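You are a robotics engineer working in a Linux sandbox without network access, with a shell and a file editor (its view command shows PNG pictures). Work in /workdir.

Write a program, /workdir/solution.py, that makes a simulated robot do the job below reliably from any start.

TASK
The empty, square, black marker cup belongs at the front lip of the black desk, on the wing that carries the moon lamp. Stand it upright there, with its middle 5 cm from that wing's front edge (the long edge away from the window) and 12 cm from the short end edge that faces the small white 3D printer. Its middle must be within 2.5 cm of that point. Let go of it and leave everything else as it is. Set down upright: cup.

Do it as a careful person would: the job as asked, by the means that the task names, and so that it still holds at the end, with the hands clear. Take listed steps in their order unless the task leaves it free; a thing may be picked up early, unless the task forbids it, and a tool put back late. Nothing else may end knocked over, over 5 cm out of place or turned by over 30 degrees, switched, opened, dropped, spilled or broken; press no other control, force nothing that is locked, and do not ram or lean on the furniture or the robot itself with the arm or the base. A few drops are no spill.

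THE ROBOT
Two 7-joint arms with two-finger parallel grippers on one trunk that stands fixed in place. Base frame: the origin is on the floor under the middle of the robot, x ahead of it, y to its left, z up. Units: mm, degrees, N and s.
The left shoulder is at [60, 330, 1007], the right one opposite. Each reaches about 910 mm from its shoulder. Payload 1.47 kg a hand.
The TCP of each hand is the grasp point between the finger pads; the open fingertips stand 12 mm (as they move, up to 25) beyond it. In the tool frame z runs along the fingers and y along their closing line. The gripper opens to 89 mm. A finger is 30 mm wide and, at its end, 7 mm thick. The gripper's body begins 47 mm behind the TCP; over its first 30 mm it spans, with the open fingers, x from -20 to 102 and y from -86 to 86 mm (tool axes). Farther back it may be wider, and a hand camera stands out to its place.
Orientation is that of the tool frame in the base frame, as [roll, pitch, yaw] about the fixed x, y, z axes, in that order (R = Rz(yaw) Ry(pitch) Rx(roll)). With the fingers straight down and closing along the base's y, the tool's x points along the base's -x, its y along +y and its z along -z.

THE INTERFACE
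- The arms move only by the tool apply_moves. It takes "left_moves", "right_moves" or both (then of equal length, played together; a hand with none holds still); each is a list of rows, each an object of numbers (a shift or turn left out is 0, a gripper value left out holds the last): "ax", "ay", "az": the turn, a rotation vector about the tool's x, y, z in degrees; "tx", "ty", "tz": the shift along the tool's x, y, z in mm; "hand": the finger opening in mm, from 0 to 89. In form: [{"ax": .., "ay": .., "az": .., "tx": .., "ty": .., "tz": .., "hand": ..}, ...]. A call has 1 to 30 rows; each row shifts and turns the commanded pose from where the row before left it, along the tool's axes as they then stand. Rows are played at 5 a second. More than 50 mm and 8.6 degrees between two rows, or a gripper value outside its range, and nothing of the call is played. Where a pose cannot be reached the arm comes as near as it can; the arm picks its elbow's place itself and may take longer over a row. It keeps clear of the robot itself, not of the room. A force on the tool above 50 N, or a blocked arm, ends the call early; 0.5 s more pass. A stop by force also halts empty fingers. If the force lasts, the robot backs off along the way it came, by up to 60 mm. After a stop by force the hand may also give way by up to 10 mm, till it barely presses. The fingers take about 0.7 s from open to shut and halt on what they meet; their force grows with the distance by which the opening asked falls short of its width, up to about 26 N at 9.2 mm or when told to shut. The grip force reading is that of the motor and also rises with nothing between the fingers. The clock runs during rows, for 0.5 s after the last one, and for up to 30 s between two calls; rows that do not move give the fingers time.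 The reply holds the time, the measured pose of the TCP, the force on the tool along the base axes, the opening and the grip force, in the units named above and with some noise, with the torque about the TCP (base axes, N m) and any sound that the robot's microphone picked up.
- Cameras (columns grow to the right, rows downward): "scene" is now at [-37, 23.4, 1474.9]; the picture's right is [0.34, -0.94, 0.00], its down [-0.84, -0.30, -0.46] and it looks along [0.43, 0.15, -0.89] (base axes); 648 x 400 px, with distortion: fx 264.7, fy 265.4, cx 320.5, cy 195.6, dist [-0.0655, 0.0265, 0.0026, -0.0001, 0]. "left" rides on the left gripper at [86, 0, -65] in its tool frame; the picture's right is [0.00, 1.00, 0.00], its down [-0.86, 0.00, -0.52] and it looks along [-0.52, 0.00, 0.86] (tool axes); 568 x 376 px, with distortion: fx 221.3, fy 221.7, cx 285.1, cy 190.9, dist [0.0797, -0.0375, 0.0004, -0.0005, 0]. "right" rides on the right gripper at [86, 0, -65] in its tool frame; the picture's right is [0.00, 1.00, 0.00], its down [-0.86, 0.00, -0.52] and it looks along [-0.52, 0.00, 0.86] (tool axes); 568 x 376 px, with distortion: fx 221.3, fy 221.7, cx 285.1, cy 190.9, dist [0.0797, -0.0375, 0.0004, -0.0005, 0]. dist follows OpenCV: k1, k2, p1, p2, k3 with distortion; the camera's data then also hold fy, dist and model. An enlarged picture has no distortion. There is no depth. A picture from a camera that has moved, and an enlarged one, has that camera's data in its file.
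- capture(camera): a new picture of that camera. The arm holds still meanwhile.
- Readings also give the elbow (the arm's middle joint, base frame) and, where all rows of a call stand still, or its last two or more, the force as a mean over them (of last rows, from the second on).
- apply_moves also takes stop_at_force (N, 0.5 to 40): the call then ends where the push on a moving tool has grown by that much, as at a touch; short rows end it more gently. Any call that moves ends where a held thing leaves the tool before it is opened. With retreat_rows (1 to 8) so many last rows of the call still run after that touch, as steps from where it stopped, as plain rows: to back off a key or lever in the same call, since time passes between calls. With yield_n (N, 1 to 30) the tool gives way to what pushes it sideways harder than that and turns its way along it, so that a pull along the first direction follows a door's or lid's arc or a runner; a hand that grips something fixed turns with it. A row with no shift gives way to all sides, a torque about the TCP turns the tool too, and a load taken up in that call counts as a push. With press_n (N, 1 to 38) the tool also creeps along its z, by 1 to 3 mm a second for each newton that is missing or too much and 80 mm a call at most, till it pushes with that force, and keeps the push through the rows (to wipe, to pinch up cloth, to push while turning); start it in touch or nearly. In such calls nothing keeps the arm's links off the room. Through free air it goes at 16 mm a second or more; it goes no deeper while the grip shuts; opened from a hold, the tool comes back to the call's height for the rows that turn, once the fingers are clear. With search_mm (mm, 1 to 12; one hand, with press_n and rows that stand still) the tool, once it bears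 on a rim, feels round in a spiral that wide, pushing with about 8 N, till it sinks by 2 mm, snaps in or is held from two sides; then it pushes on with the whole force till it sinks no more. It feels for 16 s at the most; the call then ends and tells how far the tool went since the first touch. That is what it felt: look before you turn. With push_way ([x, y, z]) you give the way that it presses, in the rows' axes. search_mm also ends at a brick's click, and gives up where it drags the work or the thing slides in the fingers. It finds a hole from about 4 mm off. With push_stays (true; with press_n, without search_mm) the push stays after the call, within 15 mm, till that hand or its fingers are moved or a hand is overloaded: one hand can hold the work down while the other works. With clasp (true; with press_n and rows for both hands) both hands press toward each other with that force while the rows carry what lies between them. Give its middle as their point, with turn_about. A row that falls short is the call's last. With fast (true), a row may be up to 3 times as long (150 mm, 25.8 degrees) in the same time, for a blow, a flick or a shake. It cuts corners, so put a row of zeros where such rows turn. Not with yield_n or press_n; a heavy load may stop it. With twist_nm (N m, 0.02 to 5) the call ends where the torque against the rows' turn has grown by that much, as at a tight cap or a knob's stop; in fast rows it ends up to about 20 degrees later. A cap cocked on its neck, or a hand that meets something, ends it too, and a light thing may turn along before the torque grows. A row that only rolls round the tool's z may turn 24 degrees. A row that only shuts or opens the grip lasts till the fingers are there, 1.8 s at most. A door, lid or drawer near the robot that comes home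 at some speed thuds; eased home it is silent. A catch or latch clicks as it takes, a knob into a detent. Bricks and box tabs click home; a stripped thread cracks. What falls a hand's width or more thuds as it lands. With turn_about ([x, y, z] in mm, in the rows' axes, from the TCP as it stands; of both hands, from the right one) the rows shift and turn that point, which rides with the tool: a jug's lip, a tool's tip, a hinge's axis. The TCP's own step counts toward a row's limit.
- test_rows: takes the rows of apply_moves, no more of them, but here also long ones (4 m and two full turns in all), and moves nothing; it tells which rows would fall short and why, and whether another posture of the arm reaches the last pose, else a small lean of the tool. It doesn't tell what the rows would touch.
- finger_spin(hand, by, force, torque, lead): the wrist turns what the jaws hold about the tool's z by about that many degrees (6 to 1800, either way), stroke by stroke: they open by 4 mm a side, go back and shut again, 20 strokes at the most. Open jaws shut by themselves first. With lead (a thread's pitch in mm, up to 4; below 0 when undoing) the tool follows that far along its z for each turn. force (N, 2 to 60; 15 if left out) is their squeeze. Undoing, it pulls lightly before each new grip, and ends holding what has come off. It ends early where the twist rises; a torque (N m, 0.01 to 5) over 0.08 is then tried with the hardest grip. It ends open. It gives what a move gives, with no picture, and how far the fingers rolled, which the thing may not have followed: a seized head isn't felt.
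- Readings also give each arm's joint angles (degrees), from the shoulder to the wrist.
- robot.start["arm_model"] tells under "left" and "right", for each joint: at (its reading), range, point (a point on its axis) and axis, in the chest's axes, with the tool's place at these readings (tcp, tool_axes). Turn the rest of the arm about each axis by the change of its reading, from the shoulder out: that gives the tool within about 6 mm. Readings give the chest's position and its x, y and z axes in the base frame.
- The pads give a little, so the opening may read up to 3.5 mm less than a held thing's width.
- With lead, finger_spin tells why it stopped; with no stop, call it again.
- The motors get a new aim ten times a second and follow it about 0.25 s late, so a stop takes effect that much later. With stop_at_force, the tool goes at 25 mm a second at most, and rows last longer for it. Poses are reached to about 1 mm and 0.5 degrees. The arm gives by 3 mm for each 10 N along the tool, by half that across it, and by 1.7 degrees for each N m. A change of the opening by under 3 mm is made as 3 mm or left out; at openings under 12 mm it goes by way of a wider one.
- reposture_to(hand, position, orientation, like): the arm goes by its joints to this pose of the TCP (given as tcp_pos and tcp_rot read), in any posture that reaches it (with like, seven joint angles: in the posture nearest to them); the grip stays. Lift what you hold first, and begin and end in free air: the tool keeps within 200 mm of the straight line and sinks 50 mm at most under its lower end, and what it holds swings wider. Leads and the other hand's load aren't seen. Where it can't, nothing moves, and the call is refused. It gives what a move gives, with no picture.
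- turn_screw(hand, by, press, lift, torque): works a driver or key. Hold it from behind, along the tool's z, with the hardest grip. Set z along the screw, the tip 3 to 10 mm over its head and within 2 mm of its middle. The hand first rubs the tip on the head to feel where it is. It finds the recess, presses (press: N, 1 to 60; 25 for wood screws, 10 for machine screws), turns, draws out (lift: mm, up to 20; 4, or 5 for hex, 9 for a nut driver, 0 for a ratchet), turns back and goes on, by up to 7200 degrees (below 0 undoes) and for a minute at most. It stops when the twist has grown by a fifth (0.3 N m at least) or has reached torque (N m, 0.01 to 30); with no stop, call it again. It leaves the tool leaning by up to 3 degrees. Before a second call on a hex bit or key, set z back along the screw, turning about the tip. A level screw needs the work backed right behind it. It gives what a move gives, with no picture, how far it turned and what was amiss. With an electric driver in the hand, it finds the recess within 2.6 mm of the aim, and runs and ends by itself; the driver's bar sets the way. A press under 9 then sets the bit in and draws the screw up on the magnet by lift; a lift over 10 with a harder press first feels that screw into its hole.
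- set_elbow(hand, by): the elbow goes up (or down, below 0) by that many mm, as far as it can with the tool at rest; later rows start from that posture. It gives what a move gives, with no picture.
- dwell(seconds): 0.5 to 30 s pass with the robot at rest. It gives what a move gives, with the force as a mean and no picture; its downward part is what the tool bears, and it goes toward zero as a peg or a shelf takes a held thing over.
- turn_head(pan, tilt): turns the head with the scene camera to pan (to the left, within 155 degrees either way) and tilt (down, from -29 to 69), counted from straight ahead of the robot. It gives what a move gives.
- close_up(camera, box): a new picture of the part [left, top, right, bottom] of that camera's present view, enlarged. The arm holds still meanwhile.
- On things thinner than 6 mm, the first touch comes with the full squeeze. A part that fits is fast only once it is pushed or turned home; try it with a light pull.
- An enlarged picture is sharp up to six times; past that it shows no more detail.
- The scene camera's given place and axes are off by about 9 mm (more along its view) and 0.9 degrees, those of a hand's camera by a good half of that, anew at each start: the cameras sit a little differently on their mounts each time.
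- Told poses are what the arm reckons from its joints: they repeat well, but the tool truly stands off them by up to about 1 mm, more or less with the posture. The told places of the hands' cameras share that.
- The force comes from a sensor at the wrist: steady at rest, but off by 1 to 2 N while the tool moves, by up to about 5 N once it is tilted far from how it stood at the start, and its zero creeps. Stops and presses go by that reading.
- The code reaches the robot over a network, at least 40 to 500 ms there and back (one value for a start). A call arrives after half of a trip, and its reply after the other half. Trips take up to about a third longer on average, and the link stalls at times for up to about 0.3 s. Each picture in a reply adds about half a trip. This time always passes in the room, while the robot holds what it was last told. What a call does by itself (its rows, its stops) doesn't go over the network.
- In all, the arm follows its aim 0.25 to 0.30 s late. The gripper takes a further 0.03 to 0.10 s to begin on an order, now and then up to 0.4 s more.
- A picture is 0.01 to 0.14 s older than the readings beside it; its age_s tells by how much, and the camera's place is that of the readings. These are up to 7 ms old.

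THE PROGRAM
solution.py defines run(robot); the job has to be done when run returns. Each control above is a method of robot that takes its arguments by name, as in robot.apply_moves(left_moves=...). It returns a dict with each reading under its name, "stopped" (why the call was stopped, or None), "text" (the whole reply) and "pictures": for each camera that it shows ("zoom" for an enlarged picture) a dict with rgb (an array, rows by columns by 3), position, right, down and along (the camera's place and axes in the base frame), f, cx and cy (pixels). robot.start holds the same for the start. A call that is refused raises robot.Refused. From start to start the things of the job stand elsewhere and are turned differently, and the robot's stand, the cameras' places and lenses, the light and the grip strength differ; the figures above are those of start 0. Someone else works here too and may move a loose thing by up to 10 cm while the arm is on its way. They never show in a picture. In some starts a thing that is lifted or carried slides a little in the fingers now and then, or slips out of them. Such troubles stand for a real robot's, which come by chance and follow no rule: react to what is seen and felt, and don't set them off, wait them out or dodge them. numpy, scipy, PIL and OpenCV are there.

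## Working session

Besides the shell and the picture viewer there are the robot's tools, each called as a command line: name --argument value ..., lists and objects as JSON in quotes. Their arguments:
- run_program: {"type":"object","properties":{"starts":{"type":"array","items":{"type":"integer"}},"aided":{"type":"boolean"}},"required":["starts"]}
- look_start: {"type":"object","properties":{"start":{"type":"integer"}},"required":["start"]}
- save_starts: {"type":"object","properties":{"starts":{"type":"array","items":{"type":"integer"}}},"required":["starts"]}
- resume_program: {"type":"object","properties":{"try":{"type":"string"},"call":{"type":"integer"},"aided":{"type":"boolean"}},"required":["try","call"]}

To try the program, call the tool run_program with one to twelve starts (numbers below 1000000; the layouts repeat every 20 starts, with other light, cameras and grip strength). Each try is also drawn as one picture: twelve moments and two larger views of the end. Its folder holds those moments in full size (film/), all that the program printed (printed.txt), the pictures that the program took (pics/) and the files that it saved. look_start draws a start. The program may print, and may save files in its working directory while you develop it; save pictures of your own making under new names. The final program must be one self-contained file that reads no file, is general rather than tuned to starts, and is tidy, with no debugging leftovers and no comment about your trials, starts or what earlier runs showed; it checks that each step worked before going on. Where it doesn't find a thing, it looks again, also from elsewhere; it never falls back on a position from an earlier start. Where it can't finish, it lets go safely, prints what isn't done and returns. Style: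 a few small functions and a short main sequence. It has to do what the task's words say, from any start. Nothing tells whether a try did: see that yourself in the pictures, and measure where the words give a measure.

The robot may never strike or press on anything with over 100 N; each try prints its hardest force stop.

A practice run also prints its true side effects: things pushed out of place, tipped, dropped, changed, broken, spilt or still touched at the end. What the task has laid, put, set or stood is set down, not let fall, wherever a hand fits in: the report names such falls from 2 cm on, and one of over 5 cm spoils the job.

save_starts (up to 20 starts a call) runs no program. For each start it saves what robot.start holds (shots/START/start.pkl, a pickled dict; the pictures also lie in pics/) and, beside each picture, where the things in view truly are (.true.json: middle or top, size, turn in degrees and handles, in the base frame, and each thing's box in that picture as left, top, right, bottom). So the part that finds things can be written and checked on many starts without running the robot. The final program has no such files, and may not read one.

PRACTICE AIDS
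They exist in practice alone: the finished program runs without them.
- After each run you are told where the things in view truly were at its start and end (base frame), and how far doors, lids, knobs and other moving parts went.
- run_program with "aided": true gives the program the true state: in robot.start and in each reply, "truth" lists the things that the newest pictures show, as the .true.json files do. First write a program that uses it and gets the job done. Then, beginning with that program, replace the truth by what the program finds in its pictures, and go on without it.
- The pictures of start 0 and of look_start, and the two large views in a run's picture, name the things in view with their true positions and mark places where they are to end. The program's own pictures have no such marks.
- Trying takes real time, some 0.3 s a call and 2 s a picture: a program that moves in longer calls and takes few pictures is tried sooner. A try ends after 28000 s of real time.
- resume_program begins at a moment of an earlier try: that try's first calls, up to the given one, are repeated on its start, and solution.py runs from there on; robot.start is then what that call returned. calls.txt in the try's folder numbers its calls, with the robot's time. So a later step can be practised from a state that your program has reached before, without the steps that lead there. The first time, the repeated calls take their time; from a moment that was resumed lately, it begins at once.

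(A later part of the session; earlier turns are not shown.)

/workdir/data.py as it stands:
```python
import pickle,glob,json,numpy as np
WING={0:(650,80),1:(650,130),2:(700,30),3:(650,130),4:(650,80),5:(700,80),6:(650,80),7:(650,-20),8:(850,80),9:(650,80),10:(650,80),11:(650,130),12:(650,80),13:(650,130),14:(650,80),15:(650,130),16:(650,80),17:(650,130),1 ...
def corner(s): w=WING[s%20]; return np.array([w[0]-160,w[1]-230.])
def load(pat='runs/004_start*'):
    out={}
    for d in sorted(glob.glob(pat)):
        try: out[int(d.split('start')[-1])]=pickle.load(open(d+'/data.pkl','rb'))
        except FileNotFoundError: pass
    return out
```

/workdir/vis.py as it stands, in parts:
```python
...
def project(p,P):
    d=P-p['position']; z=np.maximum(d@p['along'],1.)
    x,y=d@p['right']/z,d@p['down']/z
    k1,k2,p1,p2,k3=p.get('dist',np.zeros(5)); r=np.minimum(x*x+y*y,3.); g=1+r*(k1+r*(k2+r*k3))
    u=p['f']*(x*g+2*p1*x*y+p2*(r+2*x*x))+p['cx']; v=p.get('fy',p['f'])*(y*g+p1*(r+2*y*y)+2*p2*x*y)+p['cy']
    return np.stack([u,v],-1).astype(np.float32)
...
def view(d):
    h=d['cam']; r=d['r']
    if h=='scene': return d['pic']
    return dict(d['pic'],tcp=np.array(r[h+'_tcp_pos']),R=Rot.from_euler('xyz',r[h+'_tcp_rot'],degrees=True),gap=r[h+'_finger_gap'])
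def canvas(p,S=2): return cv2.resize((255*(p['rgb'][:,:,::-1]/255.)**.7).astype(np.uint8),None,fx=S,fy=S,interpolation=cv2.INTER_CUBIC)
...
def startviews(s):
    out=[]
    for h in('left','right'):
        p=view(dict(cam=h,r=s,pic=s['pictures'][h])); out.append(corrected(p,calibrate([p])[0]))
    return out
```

```bash
cd /workdir && cp solution.py probe2.py && cat > solution.py <<'E'
"""Stand the black marker cup at the front lip of the desk wing with the moon lamp.

Things are found by fitting their outlines to the hand cameras' pictures.
Places are in the base frame, in mm; angles are in degrees.
"""
from collections import namedtuple
from itertools import product

import cv2
import numpy as np
from scipy.spatial.transform import Rotation

FROM_FRONT, FROM_END = 50, 120      # the cup's place, from the wing's two edges
NEAR_ENOUGH = 12
DESK_HEIGHT, DESK_THICKNESS = 750, 18
CUP_WIDTH, CUP_HEIGHT, CUP_WALL = 75, 105, 3
GLOBE_RADIUS, GLOBE_HEIGHT = 108, 178

OPEN = 89
FINGER_OUTLINE = np.array([(-15, 0, -25), (-15, 0, 12), (15, 0, 12), (15, 7, 12), (15, 7, -8)])
HAND_BOXES = np.array([[(-15, -55, -47), (15, 55, 25)], [(-45, -88, -300), (110, 88, -47)]])
GRIP_DEPTH, GRIP_SETBACK = 21, 7    # the TCP under the rim, and short of the cup's middle
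HIGH, LOW, LIFT = 110, 55, 18       # heights over the grip: two to look from, one to carry at
TOUCH = 4                           # N
TRAVEL_HEIGHT = 1110
SIDE = {"left": 1, "right": -1}
REST = (370, 320)                   # x and sideways distance of a hand that waits
LOOKOUTS = [(450, 0, 16), (560, -40, 8), (380, 80, 4), (540, 90, 26)]   # x, y, tilt of the pair of hands
UP = np.array([0., 0., 1.])

Pose = namedtuple("Pose", "at turn")
Wing = namedtuple("Wing", "corner yaw globe goal")
Grasp = namedtuple("Grasp", "hand yaw tilt")


class GiveUp(Exception):
    """The job cannot be finished; the text tells why."""


# ---------------------------------------------------------------- geometry

def heading(degrees):
    angle = np.radians(degrees)
    return np.stack([np.cos(angle), np.sin(angle), np.zeros_like(angle)], -1)


def norm(vectors):
    return np.linalg.norm(vectors, axis=-1, keepdims=True) + 1e-9


def off_square(degrees):
    return (degrees + 45) % 90 - 45


def pointing(yaw, tilt):
    """The tool with its fingers down, swung forward by tilt, facing along yaw."""
    return Rotation.from_euler("yz", [180 - tilt, yaw], degrees=True)


def raised(pose, by):
    return Pose(pose.at + by * UP, pose.turn)


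def steps(start, route, step, swing=7):
    """Poses from start along the route, at most step mm and swing degrees apart."""
    poses = [start]
    for end in route:
        at, turn = poses[-1]
        spin = (turn.inv() * end.turn).as_rotvec()
        count = int(max(np.linalg.norm(end.at - at) / step, np.degrees(np.linalg.norm(spin)) / swing)) + 1
        poses += [Pose(at + (end.at - at) * k, turn * Rotation.from_rotvec(spin * k))
                  for k in np.arange(1, count + 1) / count]
    return poses


def as_rows(poses):
    rows = []
    for a, b in zip(poses, poses[1:]):
        values = [*a.turn.inv().apply(b.at - a.at), *(a.turn.inv() * b.turn).as_rotvec(degrees=True)]
        rows.append(dict(zip(("tx", "ty", "tz", "ax", "ay", "az"), map(float, values))))
    return rows


# ---------------------------------------------------------------- fitting outlines to pictures

def project(view, points):
    rays = points - view["position"]
    depth = np.maximum(rays @ view["along"], 1)
    x, y = rays @ view["right"] / depth, rays @ view["down"] / depth
    k1, k2, p1, p2, k3 = view.get("dist", np.zeros(5))
    r2 = np.minimum(x * x + y * y, 3)
    gain = 1 + r2 * (k1 + r2 * (k2 + r2 * k3))
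    u = view["f"] * (x * gain + 2 * p1 * x * y + p2 * (r2 + 2 * x * x))
    v = view.get("fy", view["f"]) * (y * gain + 2 * p2 * x * y + p1 * (r2 + 2 * y * y))
    return np.stack([u + view["cx"], v + view["cy"]], -1).astype(np.float32)


def sample(image, pixels):
    """The image's values at these pixels; NaN outside it."""
    count = pixels.size // 2
    block = np.resize(pixels, (count // 1024 + 1, 1024, 2))
    values = cv2.remap(image.astype(np.float32), block, None, cv2.INTER_LINEAR, borderValue=(np.nan,) * 4)
    return values.reshape(-1, *image.shape[2:])[:count].reshape(pixels.shape[:-1] + image.shape[2:])


def tones(view, blur):
    """Brightness, redness and blueness, on a log scale so that steps don't depend on the light."""
    red, green, blue = cv2.split(np.log(cv2.GaussianBlur(view["rgb"].astype(np.float32), (0, 0), blur) + 12))
    return cv2.merge([(red + green + blue) / 3, 2 * (red - green), 2 * (blue - green)])


def cover(view, likeness, points):
    """The mean of a likeness picture over each set of points."""
    return np.nan_to_num(sample(likeness, project(view, points))).mean(-1)


def edge_fit(view, starts, ends, blur, count=6):
    """How clearly each straight edge shows in the picture, from 0 to 1."""
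    image = tones(view, blur)
    share = np.linspace(0.12, 0.88, count)[:, None]
    pixels = project(view, starts[..., None, :] * (1 - share) + ends[..., None, :] * share)
    along = pixels[..., -1:, :] - pixels[..., :1, :]
    along *= (blur + 0.3) / norm(along)
    across = along[..., ::-1] * np.float32([1, -1])
    step = norm((sample(image, pixels + across) - sample(image, pixels - across)).mean(-2))
    clutter = norm(sample(image, pixels + along) - sample(image, pixels - along)).mean(-2)
    return np.nan_to_num(step / (step + clutter + 0.1))[..., 0]


def grid(middle, span, step):
    axes = [m + d * np.arange(-(s // d), s // d + 1) for m, s, d in zip(middle, span, step)]
    return np.stack(np.meshgrid(*axes, indexing="ij"), -1).reshape(-1, len(axes))


def best_fit(score, views, guesses, step, blur=2.5, levels=5):
    """The guess that scores best over all views, refined on ever finer grids, and its score."""
    step = np.array(step, float)
    for _ in range(levels):
        parts = np.array_split(guesses, len(guesses) // 8000 + 1)
        scores = np.concatenate([np.mean([score(v, part, blur) for v in views], 0) for part in parts])
        best = guesses[scores.argmax()]
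        step, blur = step / 2, max(0.7, 0.65 * blur)
        guesses = grid(best, 3.5 * step, step)
    return best, scores.max()


# ---------------------------------------------------------------- the things

def mount_error(views):
    """How far a hand's camera sits off its told place (tool axes), going by the fingers in its pictures."""
    def score(view, errors, blur):
        finger = FINGER_OUTLINE + [0, view["gap"] / 2, 0]
        both = np.array([finger, finger * [1, -1, 1]]) - errors[:, None, None]
        both = view["tool"].at + both @ view["tool"].turn.as_matrix().T
        return edge_fit(view, both[:, :, :-1], both[:, :, 1:], blur).mean((1, 2))

    return best_fit(score, views, grid((0, 0, 0), (20, 16, 24), (2, 2, 2)), (2, 2, 2), levels=4)[0]


def desk_edge_score(view, corners, blur, front):
    """Fit of the wing's front or end edge for corners (x, y, yaw): a line with plain dark desk inside."""
    back, left = heading(corners[:, None, 2]), heading(corners[:, None, 2] + 90)
    run, inward, length = (left, back, 650) if front else (back, left, 450)
    top = np.insert(corners[:, None, :2], 2, DESK_HEIGHT, -1) + run * np.arange(0, length + 1, 50)[:, None]
    face_shows = ((view["position"] - top) * inward).sum(-1, keepdims=True) < 0
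    outline = top - face_shows * DESK_THICKNESS * UP
    light = tones(view, 1)[..., 0]
    rough = cv2.GaussianBlur(np.hypot(*np.gradient(light)), (0, 0), 2)
    plain = np.exp(-(rough / 0.06) ** 2) / (1 + np.exp(8 * (light - np.log(125))))
    inside = (top[:, :-1] + 25 * run)[:, :, None] + inward[:, None] * [[20], [40], [60]]
    return (edge_fit(view, outline[:, :-1], outline[:, 1:], blur) * cover(view, plain, inside)).mean(1)


def globe_score(view, places, blur):
    """Fit of the moon lamp's globe at places (x, y): a round outline, bright inside."""
    middle = np.insert(places, 2, DESK_HEIGHT + GLOBE_HEIGHT, -1)
    distance = norm(middle - view["position"])
    ray = (middle - view["position"]) / distance
    side = np.cross(ray, UP) / norm(np.cross(ray, UP))
    radius = GLOBE_RADIUS / np.sqrt(np.maximum(1 - (GLOBE_RADIUS / distance) ** 2, 0.1))
    ring = heading(np.arange(0, 361, 15)) @ np.stack([side, np.cross(ray, side), ray], 1) * radius[:, None]
    outline = middle[:, None] + ring
    bright = tones(view, 2)[..., 0] > np.log(180)
    return (edge_fit(view, outline[:, :-1], outline[:, 1:], blur, 3).mean(1)
            * cover(view, bright, middle[:, None] + 0.7 * ring))


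def on_wing(corner, yaw, span, step):
    """Points spread over the wing's top, so far from its front edge and from its end."""
    flat = grid(np.divide(span, 2), np.divide(span, 2), (step, step))
    return corner + flat @ heading(np.array([yaw, yaw + 90]))


def find_wing(views):
    """The wing's corner, its lamp and the cup's place on it, or None."""
    def front_score(view, corners, blur):
        return desk_edge_score(view, corners, blur, True)

    def corner_score(view, corners, blur):
        return np.sqrt(front_score(view, corners, blur) * desk_edge_score(view, corners, blur, False))

    front, _ = best_fit(front_score, views, grid((620, -150, 0), (320, 0, 30), (6, 1, 1.5)), (6, 6, 1.5), levels=1)
    corners = front + np.arange(-350, 450, 4)[:, None] * heading(front[2] + 90)
    (x, y, yaw), corner_fit = best_fit(corner_score, views, corners, (8, 8, 1.5))
    corner = np.array([x, y, DESK_HEIGHT])
    globe, globe_fit = best_fit(globe_score, views, on_wing(corner, yaw, (600, 600), 8)[:, :2], (8, 8), levels=3)
    if corner_fit < 0.27 or globe_fit < 0.15:
        return None
    goal = corner + FROM_FRONT * heading(yaw) + FROM_END * heading(yaw + 90)
    return Wing(corner, yaw, np.append(globe, DESK_HEIGHT + GLOBE_HEIGHT), goal)


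def cup_score(view, cups, blur):
    """Fit of upright cups (x, y, z of the foot, yaw): mouth and outline, with the cup's colour inside."""
    middle = cups[:, None, :3]
    faces = heading(cups[:, 3:] + 90 * np.arange(4))
    corners = faces + np.roll(faces, 1, 1)
    foot = middle + corners * CUP_WIDTH / 2
    rim = foot + CUP_HEIGHT * UP
    mouth = rim - corners * CUP_WALL
    seen = ((view["position"] - middle) * faces).sum(-1) > CUP_WIDTH / 2 + 3
    starts = np.hstack([mouth, foot, foot])
    ends = np.hstack([np.roll(mouth, -1, 1), np.roll(foot, -1, 1), rim])
    shown = np.hstack([np.ones_like(seen), seen, seen ^ np.roll(seen, 1, 1)])
    outline = (edge_fit(view, starts, ends, blur, 8) * shown).sum(1) / shown.sum(1)
    inside = np.hstack([middle + corners * CUP_WIDTH / 4 + z * UP for z in (15, 50, 90)])
    return outline * (0.4 + 0.6 * cover(view, view["cup_colour"], inside))


def cup_colour(view, wing):
    """Where the picture has the cup's black: no lighter than the desk, and more purple."""
    image = tones(view, 2)
    desk = np.nanmedian(sample(image, project(view, on_wing(wing.corner, wing.yaw, (450, 450), 10))), 0)
    light, red, blue = cv2.split(image - desk)
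    return np.clip((red + blue / 3 - 0.03) / 0.08, 0, 1) * (light < 0.2) * (blue > -0.25)


def find_cup(views, wing):
    """The cup that stands upright on the wing as (x, y, z of its foot, yaw), or None."""
    views = [dict(view, cup_colour=cup_colour(view, wing)) for view in views]
    places = on_wing(wing.corner, wing.yaw, (500, 700), 7)
    places = places[sum(cover(v, v["cup_colour"], places[:, None] + np.outer((20, 55, 90), UP)) for v in views) > 0.4]
    if not len(places):
        return None
    guesses = np.vstack([np.insert(places, 3, yaw, -1) for yaw in range(-40, 45, 10)])
    blur = max(2, 4 * views[0]["f"] / (views[0]["position"][2] - DESK_HEIGHT))
    cup, fit = best_fit(cup_score, views, guesses, (7, 7, 7, 8), blur, levels=6)
    return cup if fit > 0.42 and abs(cup[2] - DESK_HEIGHT) < 20 else None


# ---------------------------------------------------------------- the robot

class Rig:
    """The robot with its latest readings and the pictures that its hands have taken."""

    def __init__(self, robot):
        self.robot, self.now = robot, robot.start
        self.views = {hand: [] for hand in SIDE}
        for hand in SIDE:
            if hand in robot.start["pictures"]:
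                self.keep(hand, robot.start["pictures"][hand])

    def pose(self, hand):
        turn = Rotation.from_euler("xyz", self.now[hand + "_tcp_rot"], degrees=True)
        return Pose(np.array(self.now[hand + "_tcp_pos"], float), turn)

    def gap(self, hand):
        return self.now[hand + "_finger_gap"]

    def holds_cup(self, hand):
        return abs(self.gap(hand) - CUP_WIDTH) < 4 and self.now[hand + "_finger_force"] > 8

    def keep(self, hand, picture):
        self.views[hand].append(dict(picture, tool=self.pose(hand), gap=self.gap(hand)))

    def look(self, hand):
        """A new picture from the open hand, with its camera's place put right."""
        self.now = self.robot.dwell(seconds=0.5)
        self.keep(hand, self.robot.capture(camera=hand)["pictures"][hand])
        view = self.views[hand][-1]
        error = view["tool"].turn.apply(mount_error(self.views[hand][-6:]))
        return dict(view, position=view["position"] + error)

    def reaches(self, hand, route):
        rows = as_rows(steps(self.pose(hand), route, 200, 45))
        return "fall short" not in self.robot.test_rows(**{hand + "_moves": rows})["text"]

    def move(self, hand, *route, step=35, **options):
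        """Go along the route; tells whether the hand got to its end."""
        rows = as_rows(steps(self.pose(hand), route, step))
        for first in range(0, len(rows), 30):
            self.now = self.robot.apply_moves(**{hand + "_moves": rows[first:first + 30]}, **options)
            if self.now["stopped"]:
                return False
        return np.linalg.norm(self.pose(hand).at - route[-1].at) < 6

    def grip(self, hand, opening):
        self.now = self.robot.apply_moves(**{hand + "_moves": [{"hand": opening}, {}, {}]})

    def travel(self, hand, x, y, tilt):
        """Go to a place high over everything on the desk."""
        self.move(hand, Pose(np.array([x, y, TRAVEL_HEIGHT]), pointing(0, tilt)))


# ---------------------------------------------------------------- the steps of the job

def survey(rig):
    """Look the wing over with both hands, from one lookout after another; gives the wing and the cup."""
    wing = None
    for x, y, tilt in LOOKOUTS:
        for hand in SIDE:
            rig.travel(hand, x, y + 170 * SIDE[hand], tilt)
        views = [rig.look(hand) for hand in SIDE]
        wing = find_wing(views) or wing
        for chosen in [views, views[:1], views[1:]] if wing else []:
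            cup = find_cup(chosen, wing)
            if cup is not None:
                return wing, cup
    raise GiveUp("no upright cup is seen on the wing" if wing else "the wing with the moon lamp is not seen")


def grip_pose(foot, yaw, tilt):
    at = foot[:3] + (CUP_HEIGHT - GRIP_DEPTH) * UP - GRIP_SETBACK * heading(yaw)
    return Pose(at, pointing(yaw, tilt))


def carry_route(wing, cup, grasp):
    """Just over the desk: forward, away from the lamp, then along the front edge and square to it."""
    foot, back = cup[:3], heading(wing.yaw)
    bend = foot - back * max(0, (foot - wing.goal) @ back - 25)
    end = np.append(wing.goal[:2], foot[2])
    return [raised(grip_pose(place, yaw, grasp.tilt), LIFT)
            for place, yaw in ((foot, grasp.yaw), (bend, grasp.yaw), (end, wing.yaw))]


def lamp_clearance(wing, poses):
    globe = np.array([pose.turn.inv().apply(wing.globe - pose.at) for pose in poses])[:, None]
    return norm(globe - np.clip(globe, HAND_BOXES[:, 0], HAND_BOXES[:, 1])).min() - GLOBE_RADIUS


def choose_grasp(rig, wing, cup, hands):
    """The plainest grip on two opposite walls whose whole way is in reach and clear of the lamp, or None."""
    options = []
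    for hand, quarter, tilt in product(hands, (-90, 0, 90), (20, 30, 38, 45)):
        grasp = Grasp(hand, off_square(cup[3]) + quarter, tilt)
        grip, carry = grip_pose(cup, grasp.yaw, tilt), carry_route(wing, cup, grasp)
        route = [raised(grip, HIGH), grip, *carry, raised(carry[-1], -2 * LIFT), raised(carry[-1], HIGH - LIFT)]
        room = lamp_clearance(wing, steps(rig.pose(hand), route, 20))
        if abs(grasp.yaw) < 75 and room > 3:
            effort = tilt + 0.3 * abs(grasp.yaw - 20 * SIDE[hand]) + 2 * max(0, 25 - room)
            options.append((effort, grasp, route))
    options.sort(key=lambda option: option[0])
    return next((grasp for _, grasp, route in options if rig.reaches(grasp.hand, route)), None)


def line_up(rig, wing, cup, grasp):
    """Close in over the cup, following it, till a last look from just above shows it where it is aimed at."""
    hand, height = grasp.hand, HIGH
    for _ in range(8):
        if not rig.move(hand, raised(grip_pose(cup, grasp.yaw, grasp.tilt), height)):
            return None
        seen = find_cup([rig.look(hand)], wing)
        if seen is None:
            return None
        shift, twist = np.linalg.norm(seen[:2] - cup[:2]), off_square(seen[3] - grasp.yaw)
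        cup, grasp = seen, grasp._replace(yaw=grasp.yaw + twist)
        if height == LOW and shift < 3 and abs(twist) < 3:
            return cup, grasp
        if shift > 15 or abs(twist) > 10:
            rig.move(hand, raised(rig.pose(hand), HIGH - height))
            height, grasp = HIGH, choose_grasp(rig, wing, cup, [hand])
            if grasp is None:
                return None
        else:
            height = LOW
    return None


def pick_and_carry(rig, wing, cup, grasp):
    """Grip the cup and bring it over its place; stops short where it is missed or lost."""
    hand = grasp.hand
    if not rig.move(hand, grip_pose(cup, grasp.yaw, grasp.tilt), step=10, stop_at_force=TOUCH):
        return
    rig.grip(hand, 0)
    for pose in carry_route(wing, cup, grasp):
        if not (rig.holds_cup(hand) and rig.move(hand, pose, step=12)):
            return


def let_go(rig, hand):
    """Lower a held cup till it bears on the desk, open the fingers and rise clear."""
    if rig.holds_cup(hand):
        rig.move(hand, raised(rig.pose(hand), -2 * LIFT), step=4, stop_at_force=TOUCH)
    if rig.gap(hand) < OPEN - 3:
        rig.grip(hand, OPEN)
    rise = min(HIGH, TRAVEL_HEIGHT - rig.pose(hand).at[2])
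    if rise > 10:
        rig.move(hand, raised(rig.pose(hand), rise), step=20)


def move_cup(rig, wing, cup):
    """One go at bringing the cup to its place."""
    for hand in SIDE:
        rig.travel(hand, REST[0], REST[1] * SIDE[hand], 10)
    grasp = choose_grasp(rig, wing, cup, SIDE)
    if grasp is None:
        raise GiveUp("no grip on the cup is in reach and clear of the lamp")
    aim = line_up(rig, wing, cup, grasp)
    if aim:
        pick_and_carry(rig, wing, *aim)
    let_go(rig, grasp.hand)


def run(robot):
    rig = Rig(robot)
    try:
        for hand in SIDE:
            let_go(rig, hand)
        for goes_left in range(6, -1, -1):
            wing, cup = survey(rig)
            miss = np.linalg.norm(cup[:2] - wing.goal[:2])
            if miss < NEAR_ENOUGH:
                print(f"Done: the cup stands upright, {miss:.0f} mm from its place.")
                return
            if not goes_left:
                raise GiveUp(f"the cup still stands {miss:.0f} mm from its place")
            move_cup(rig, wing, cup)
    except (GiveUp, robot.Refused) as reason:
        for hand in SIDE:
            let_go(rig, hand)
        print(f"Not done: {reason}.")
E
cat > t7.py <<'E'
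import time,sys
import solution as S
from data import *
from scipy.spatial.transform import Rotation as Rot
np.set_printoptions(suppress=True,linewidth=200,precision=1)
last={}
bf=S.best_fit
def spy(score,*a,**k):
    r=bf(score,*a,**k); last[score.__name__]=r; return r
S.best_fit=spy
def view(d):
    h=d['cam']; r=d['r']
    return dict(d['pic'],tool=S.Pose(np.array(r[h+'_tcp_pos']),Rot.from_euler('xyz',r[h+'_tcp_rot'],degrees=True)),gap=r[h+'_finger_gap'])
def fix(v,e): return dict(v,position=v['position']+v['tool'].turn.apply(e))
def cuperr(c,t): return np.array([*(c[:3]-[*t['centre'][:2],750]),S.off_square(c[3]-t['yaw'])])
if __name__=='__main__':
  for s,D in load().items():
    t0=time.time()
    E={h:S.mount_error([view(d) for d in D if d['cam']==h and d['tag'] in('s1','s2','h180','h100')]) for h in('left','right')}
    V=[fix(view(d),E[d['cam']]) for d in D[:2]]; t1=time.time()
    w=S.find_wing(V); t2=time.time()
    o=f"{s} wing {last['corner_score'][0]-[*corner(s),0]} {last['corner_score'][1]:.2f} lamp {last['globe_score'][0]} {last['globe_score'][1]:.2f} |"
    for sub in (V,V[:1],V[1:]):
        c=S.find_cup(sub,w); o+=f" {cuperr(last['cup_score'][0],D[0]['truth']['pen cup'])} {last['cup_score'][1]:.2f}"
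    print(o,np.array([t1-t0,t2-t1,time.time()-t2])); o='     '
    for d in D:
        if d['tag'] in('h100','h55','end'):
            c=S.find_cup([fix(view(d),E[d['cam']])],w); o+=f" {d['tag']} {cuperr(last['cup_score'][0],d['truth']['pen cup'])} {last['cup_score'][1]:.2f}"
    print(o)
E
time python3 t7.py
```

```text
20 wing [1.  0.  0.1] 0.37 lamp [738.8 -33.6] 0.44 | [-3.6 -1.1 -1.8 -1.5] 0.59 [  4.7  -5.7 -12.2  -2.5] 0.60 [-0.5  3.5 -7.2  0.8] 0.69 [0.5 0.6 1.1]
      h100 [ 1.7  0.4 -3.7  0.2] 0.62 h55 [ 1.9 -0.2 -2.6 -0.2] 0.61 end [ 2.7  1.3 -3.9 -0.2] 0.58
21 wing [-2.   4.   0.1] 0.43 lamp [889.8  18.7] 0.44 | [-10.    3.6   4.4  -1. ] 0.62 [ 1.9  2.2 -9.4  0.2] 0.62 [-4.9 10.8 -2.2 -1.5] 0.70 [0.5 0.6 1.1]
      h100 [ 1.4  1.4 -3.5 -0.2] 0.63 h55 [ 4.5  2.1 -4.2 -0.2] 0.70 end [ 2.   1.3 -3.7  0.2] 0.62
22 wing [-1.   2.  -0.1] 0.41 lamp [865.2 -84.5] 0.46 | [ 2.1 -1.1 -4.6 -1.2] 0.73 [ 5.6 -4.3 -9.8 -1. ] 0.77 [ 6.5  0.7 -8.8 -1.2] 0.71 [0.5 0.5 1.1]
      h100 [ 1.9 -0.4 -3.5 -0.5] 0.64 h55 [ 2.3 -0.4 -2.8 -0.8] 0.67 end [ 1.8  0.8 -3.1 -0.8] 0.60
23 wing [-0.2 -4.   0.3] 0.43 lamp [861.2  13.8] 0.36 | [-1.3 -2.2 -0.9  1. ] 0.67 [ 2.  -3.8 -8.5  1.8] 0.66 [ 1.3  2.4 -5.9  0. ] 0.73 [0.4 0.6 1. ]
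      h100 [ 0.7  2.6 -2.4  1.2] 0.65 h55 [ 1.  -0.3 -1.3  0.5] 0.71 end [ 1.3 -0.7 -2.2 -0.2] 0.62
24 wing [10.  -4.5  0.4] 0.38 lamp [849.2 -28.1] 0.29 | [ 7.2 -3.3 -3.7 -0.5] 0.66 [ 12.   -6.4 -10.3  -1.5] 0.65 [ 13.8   0.7 -10.9  -0.2] 0.69 [0.4 0.5 1.2]
      h100 [ 3.5  0.  -2.6  2.2] 0.53 h55 [ 2.6 -0.3 -2.4  0.5] 0.65 end [ 3.  -1.1 -2.4  0.5] 0.53
25 wing [-2.5 -1.5 -0.7] 0.34 lamp [840.9 -41. ] 0.26 | [ 5.2  1.3 -8.3  0.8] 0.68 [  6.7   0.3 -13.3   0.8] 0.68 [ 4.9  0.6 -6.3 -2.8] 0.71 [0.5 0.5 1.1]
      h100 [ 1.9  1.3 -3.3 -0.2] 0.69 h55 [ 2.9 -0.4 -3.5 -0.2] 0.62 end [ 2.   1.4 -2.  -0.5] 0.65
26 wing [ 0.5 -4.  -0.6] 0.42 lamp [803.6 -39. ] 0.32 | [-1.2 -3.5  3.9 -1.8] 0.61 [ 12.1 -11.1 -15.3  -3.2] 0.62 [ 7.3  6.8 -8.8 -1. ] 0.69 [0.3 0.5 1.1]
     
27 wing [0.5 3.  0.1] 0.50 lamp [932.2 -30.3] 0.41 | [-0.4 -0.7 -1.5  1.8] 0.67 [  8.5  -2.7 -15.5   0.5] 0.74 [ 7.2  4.5 -6.3  0.5] 0.73 [0.5 0.6 1.3]
      h100 [-5.  -0.5  0.  -3.5] 0.50 h55 [ 0.9 -0.1 -2.6 -0.8] 0.64 end [ 0.1 -0.5 -2.8 -0.5] 0.52
28 wing [-9.2 -0.5 -1.5] 0.39 lamp [1020.   -41.4] 0.40 | [ 10.7   0.6 -11.8  -1. ] 0.59 [ 10.4  -0.3 -15.3   0.2] 0.70 [ 12.4   0.6 -11.2  -0.8] 0.55 [0.3 0.6 1.1]
     
29 wing [ 4.5 -1.   0.1] 0.44 lamp [820.3 -38.5] 0.33 | [ 1.4  0.3  5.  -0.2] 0.57 [ 2.8 -2.1 -5.5  1.5] 0.57 [ 6.2  7.1 -3.3  0.8] 0.68 [0.5 0.6 1. ]
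      h100 [ 1.7  0.7 -1.1 -0.5] 0.59 h55 [ 1.4  0.3 -0.4  0.2] 0.61 end [ 1.2 -0.1 -0.7 -0.2] 0.63
real	0m27.708s
user	0m25.482s
sys	0m4.388s
```

```bash
cd /workdir && python3 - <<'E'
s=open('solution.py').read()
s=s.replace("def best_fit(score, views, guesses, step, blur=2.5, levels=5):","def best_fit(score, views, guesses, step, blur=2.5, levels=7):")
s=s.replace("step, blur = step / 2, max(0.7, 0.65 * blur)","step, blur = 0.65 * step, max(0.8, 0.75 * blur)")
s=s.replace("(2, 2, 2), levels=4)[0]","(2, 2, 2))[0]").replace("(8, 8), levels=3)","(8, 8))")
s=s.replace("""blur, levels=6)
    return cup if fit > 0.42 and abs(cup[2] - DESK_HEIGHT) < 20 else None
""","""blur, levels=9)
    if fit < 0.45 or abs(cup[2] - DESK_HEIGHT) > 25:
        return None
    ray = cup[:3] + CUP_HEIGHT / 2 * UP - np.mean([view["position"] for view in views], 0)
    return np.append(cup[:3] + ray * (DESK_HEIGHT - cup[2]) / ray[2], cup[3])
""")
s=s.replace("GRIP_DEPTH, GRIP_SETBACK = 21, 7 ","GRIP_DEPTH, GRIP_SETBACK = 24, 6 ")
open('solution.py','w').write(s)
s=open('t7.py').read()
s=s.replace("cuperr(last['cup_score'][0],","cuperr(c if c is not None else last['cup_score'][0]+1000,").replace("[*(c[:3]-[*t['centre'][:2],750]),","[*(c[:2]-t['centre'][:2]),")
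open('t7.py','w').write(s)
E
python3 t7.py
```

```text
20 wing [ 0.6 -1.1 -0. ] 0.37 lamp [739.3 -33.8] 0.43 | [-4.5 -1.7 -1.3] 0.60 [-1.2 -2.8 -2.5] 0.62 [-4.8 -2.1 -0.7] 0.70 [0.5 0.8 1.5]
      h100 [-0.7  0.5  0.1] 0.64 h55 [-0.5  0.1 -0.1] 0.63 end [-0.   1.1 -0.2] 0.59
21 wing [-2.3  4.3  0.1] 0.44 lamp [885.7  18.2] 0.42 | [-7.4  5.5 -1.2] 0.62 [-4.   2.6  0.2] 0.62 [-6.5  9.  -1.8] 0.71 [0.5 0.7 1.6]
      h100 [-0.8  1.  -0.3] 0.63 h55 [-1.2  1.2 -0.2] 0.71 end [-0.3  1.5  0. ] 0.63
22 wing [-0.5  2.2 -0.1] 0.42 lamp [867.3 -85.5] 0.46 | [-1.8 -0.3 -1.3] 0.73 [-2.9  1.7 -0.8] 0.77 [-0.7 -2.  -1.3] 0.71 [0.5 0.7 1.5]
      h100 [-0.6  0.4 -0.2] 0.64 h55 [-0.6  0.4 -1.1] 0.68 end [-0.4  0.5 -0.5] 0.61
23 wing [-1.1 -3.9  0.2] 0.43 lamp [861.2  13.9] 0.35 | [-1.9 -2.5  1.1] 0.68 [-2.7 -2.3  1.9] 0.67 [-1.4 -2.4  0.1] 0.73 [0.5 0.7 1.5]
      h100 [-1.5  2.6  1.3] 0.66 h55 [-1.  -0.5  0.6] 0.72 end [-0.7 -0.6  0. ] 0.63
24 wing [ 4.5 -3.2 -0.2] 0.40 lamp [849.5 -30.4] 0.28 | [ 4.2 -3.2 -0.8] 0.67 [ 3.  -1.6 -1.2] 0.66 [ 4.8 -4.3  0. ] 0.70 [0.5 0.7 1.7]
      h100 [ 1.6 -0.2  2.5] 0.55 h55 [ 0.5 -0.8  0.1] 0.66 end [ 1.4 -1.4  0.4] 0.54
25 wing [-1.6 -0.3 -0.6] 0.35 lamp [840.9 -42.8] 0.26 | [-0.8 -0.6  0.6] 0.68 [-3.6  3.5  1.3] 0.68 [ 0.1 -3.7 -2.9] 0.72 [0.5 0.7 1.6]
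      h100 [-0.3  1.1 -0.3] 0.70 h55 [-0.1  1.7 -0.7] 0.62 end [ 0.6  1.1 -0.4] 0.65
26 wing [ 1.  -4.2 -0.5] 0.43 lamp [802.8 -38.5] 0.31 | [ 1.3 -2.4 -1.7] 0.62 [ 2.3 -7.1 -3.2] 0.63 [ 1.4  0.4 -0.9] 0.70 [0.3 0.7 1.6]
     
27 wing [1.1 3.2 0.2] 0.52 lamp [932.4 -29.1] 0.40 | [-1.7 -1.5  1.2] 0.67 [-5.5 -0.7  0.4] 0.74 [ 1.2 -0.5  0.6] 0.73 [0.5 0.7 1.8]
      h100 [-1.2 -0.1 -0.3] 0.57 h55 [-1.5 -0.5 -0.6] 0.65 end [-2.1 -0.7 -0.9] 0.53
28 wing [-8.9 -0.2 -1.4] 0.40 lamp [1012.4  -45.3] 0.40 | [-4.1 -1.  -1. ] 0.59 [-9.   6.6 -0.7] 0.69 [-1.5 -5.6 -1.2] 0.55 [0.3 0.7 1.5]
     
29 wing [ 4.8 -0.8  0.1] 0.44 lamp [819.7 -38.1] 0.31 | [ 4.1  1.7 -0.3] 0.57 [ 0.2 -1.   1.9] 0.58 [4.7 4.8 0.2] 0.68 [0.6 0.7 1.6]
      h100 [ 0.9  0.6 -0.4] 0.61 h55 [0.9 0.2 0.8] 0.62 end [ 0.6 -0.1  0. ] 0.64
```

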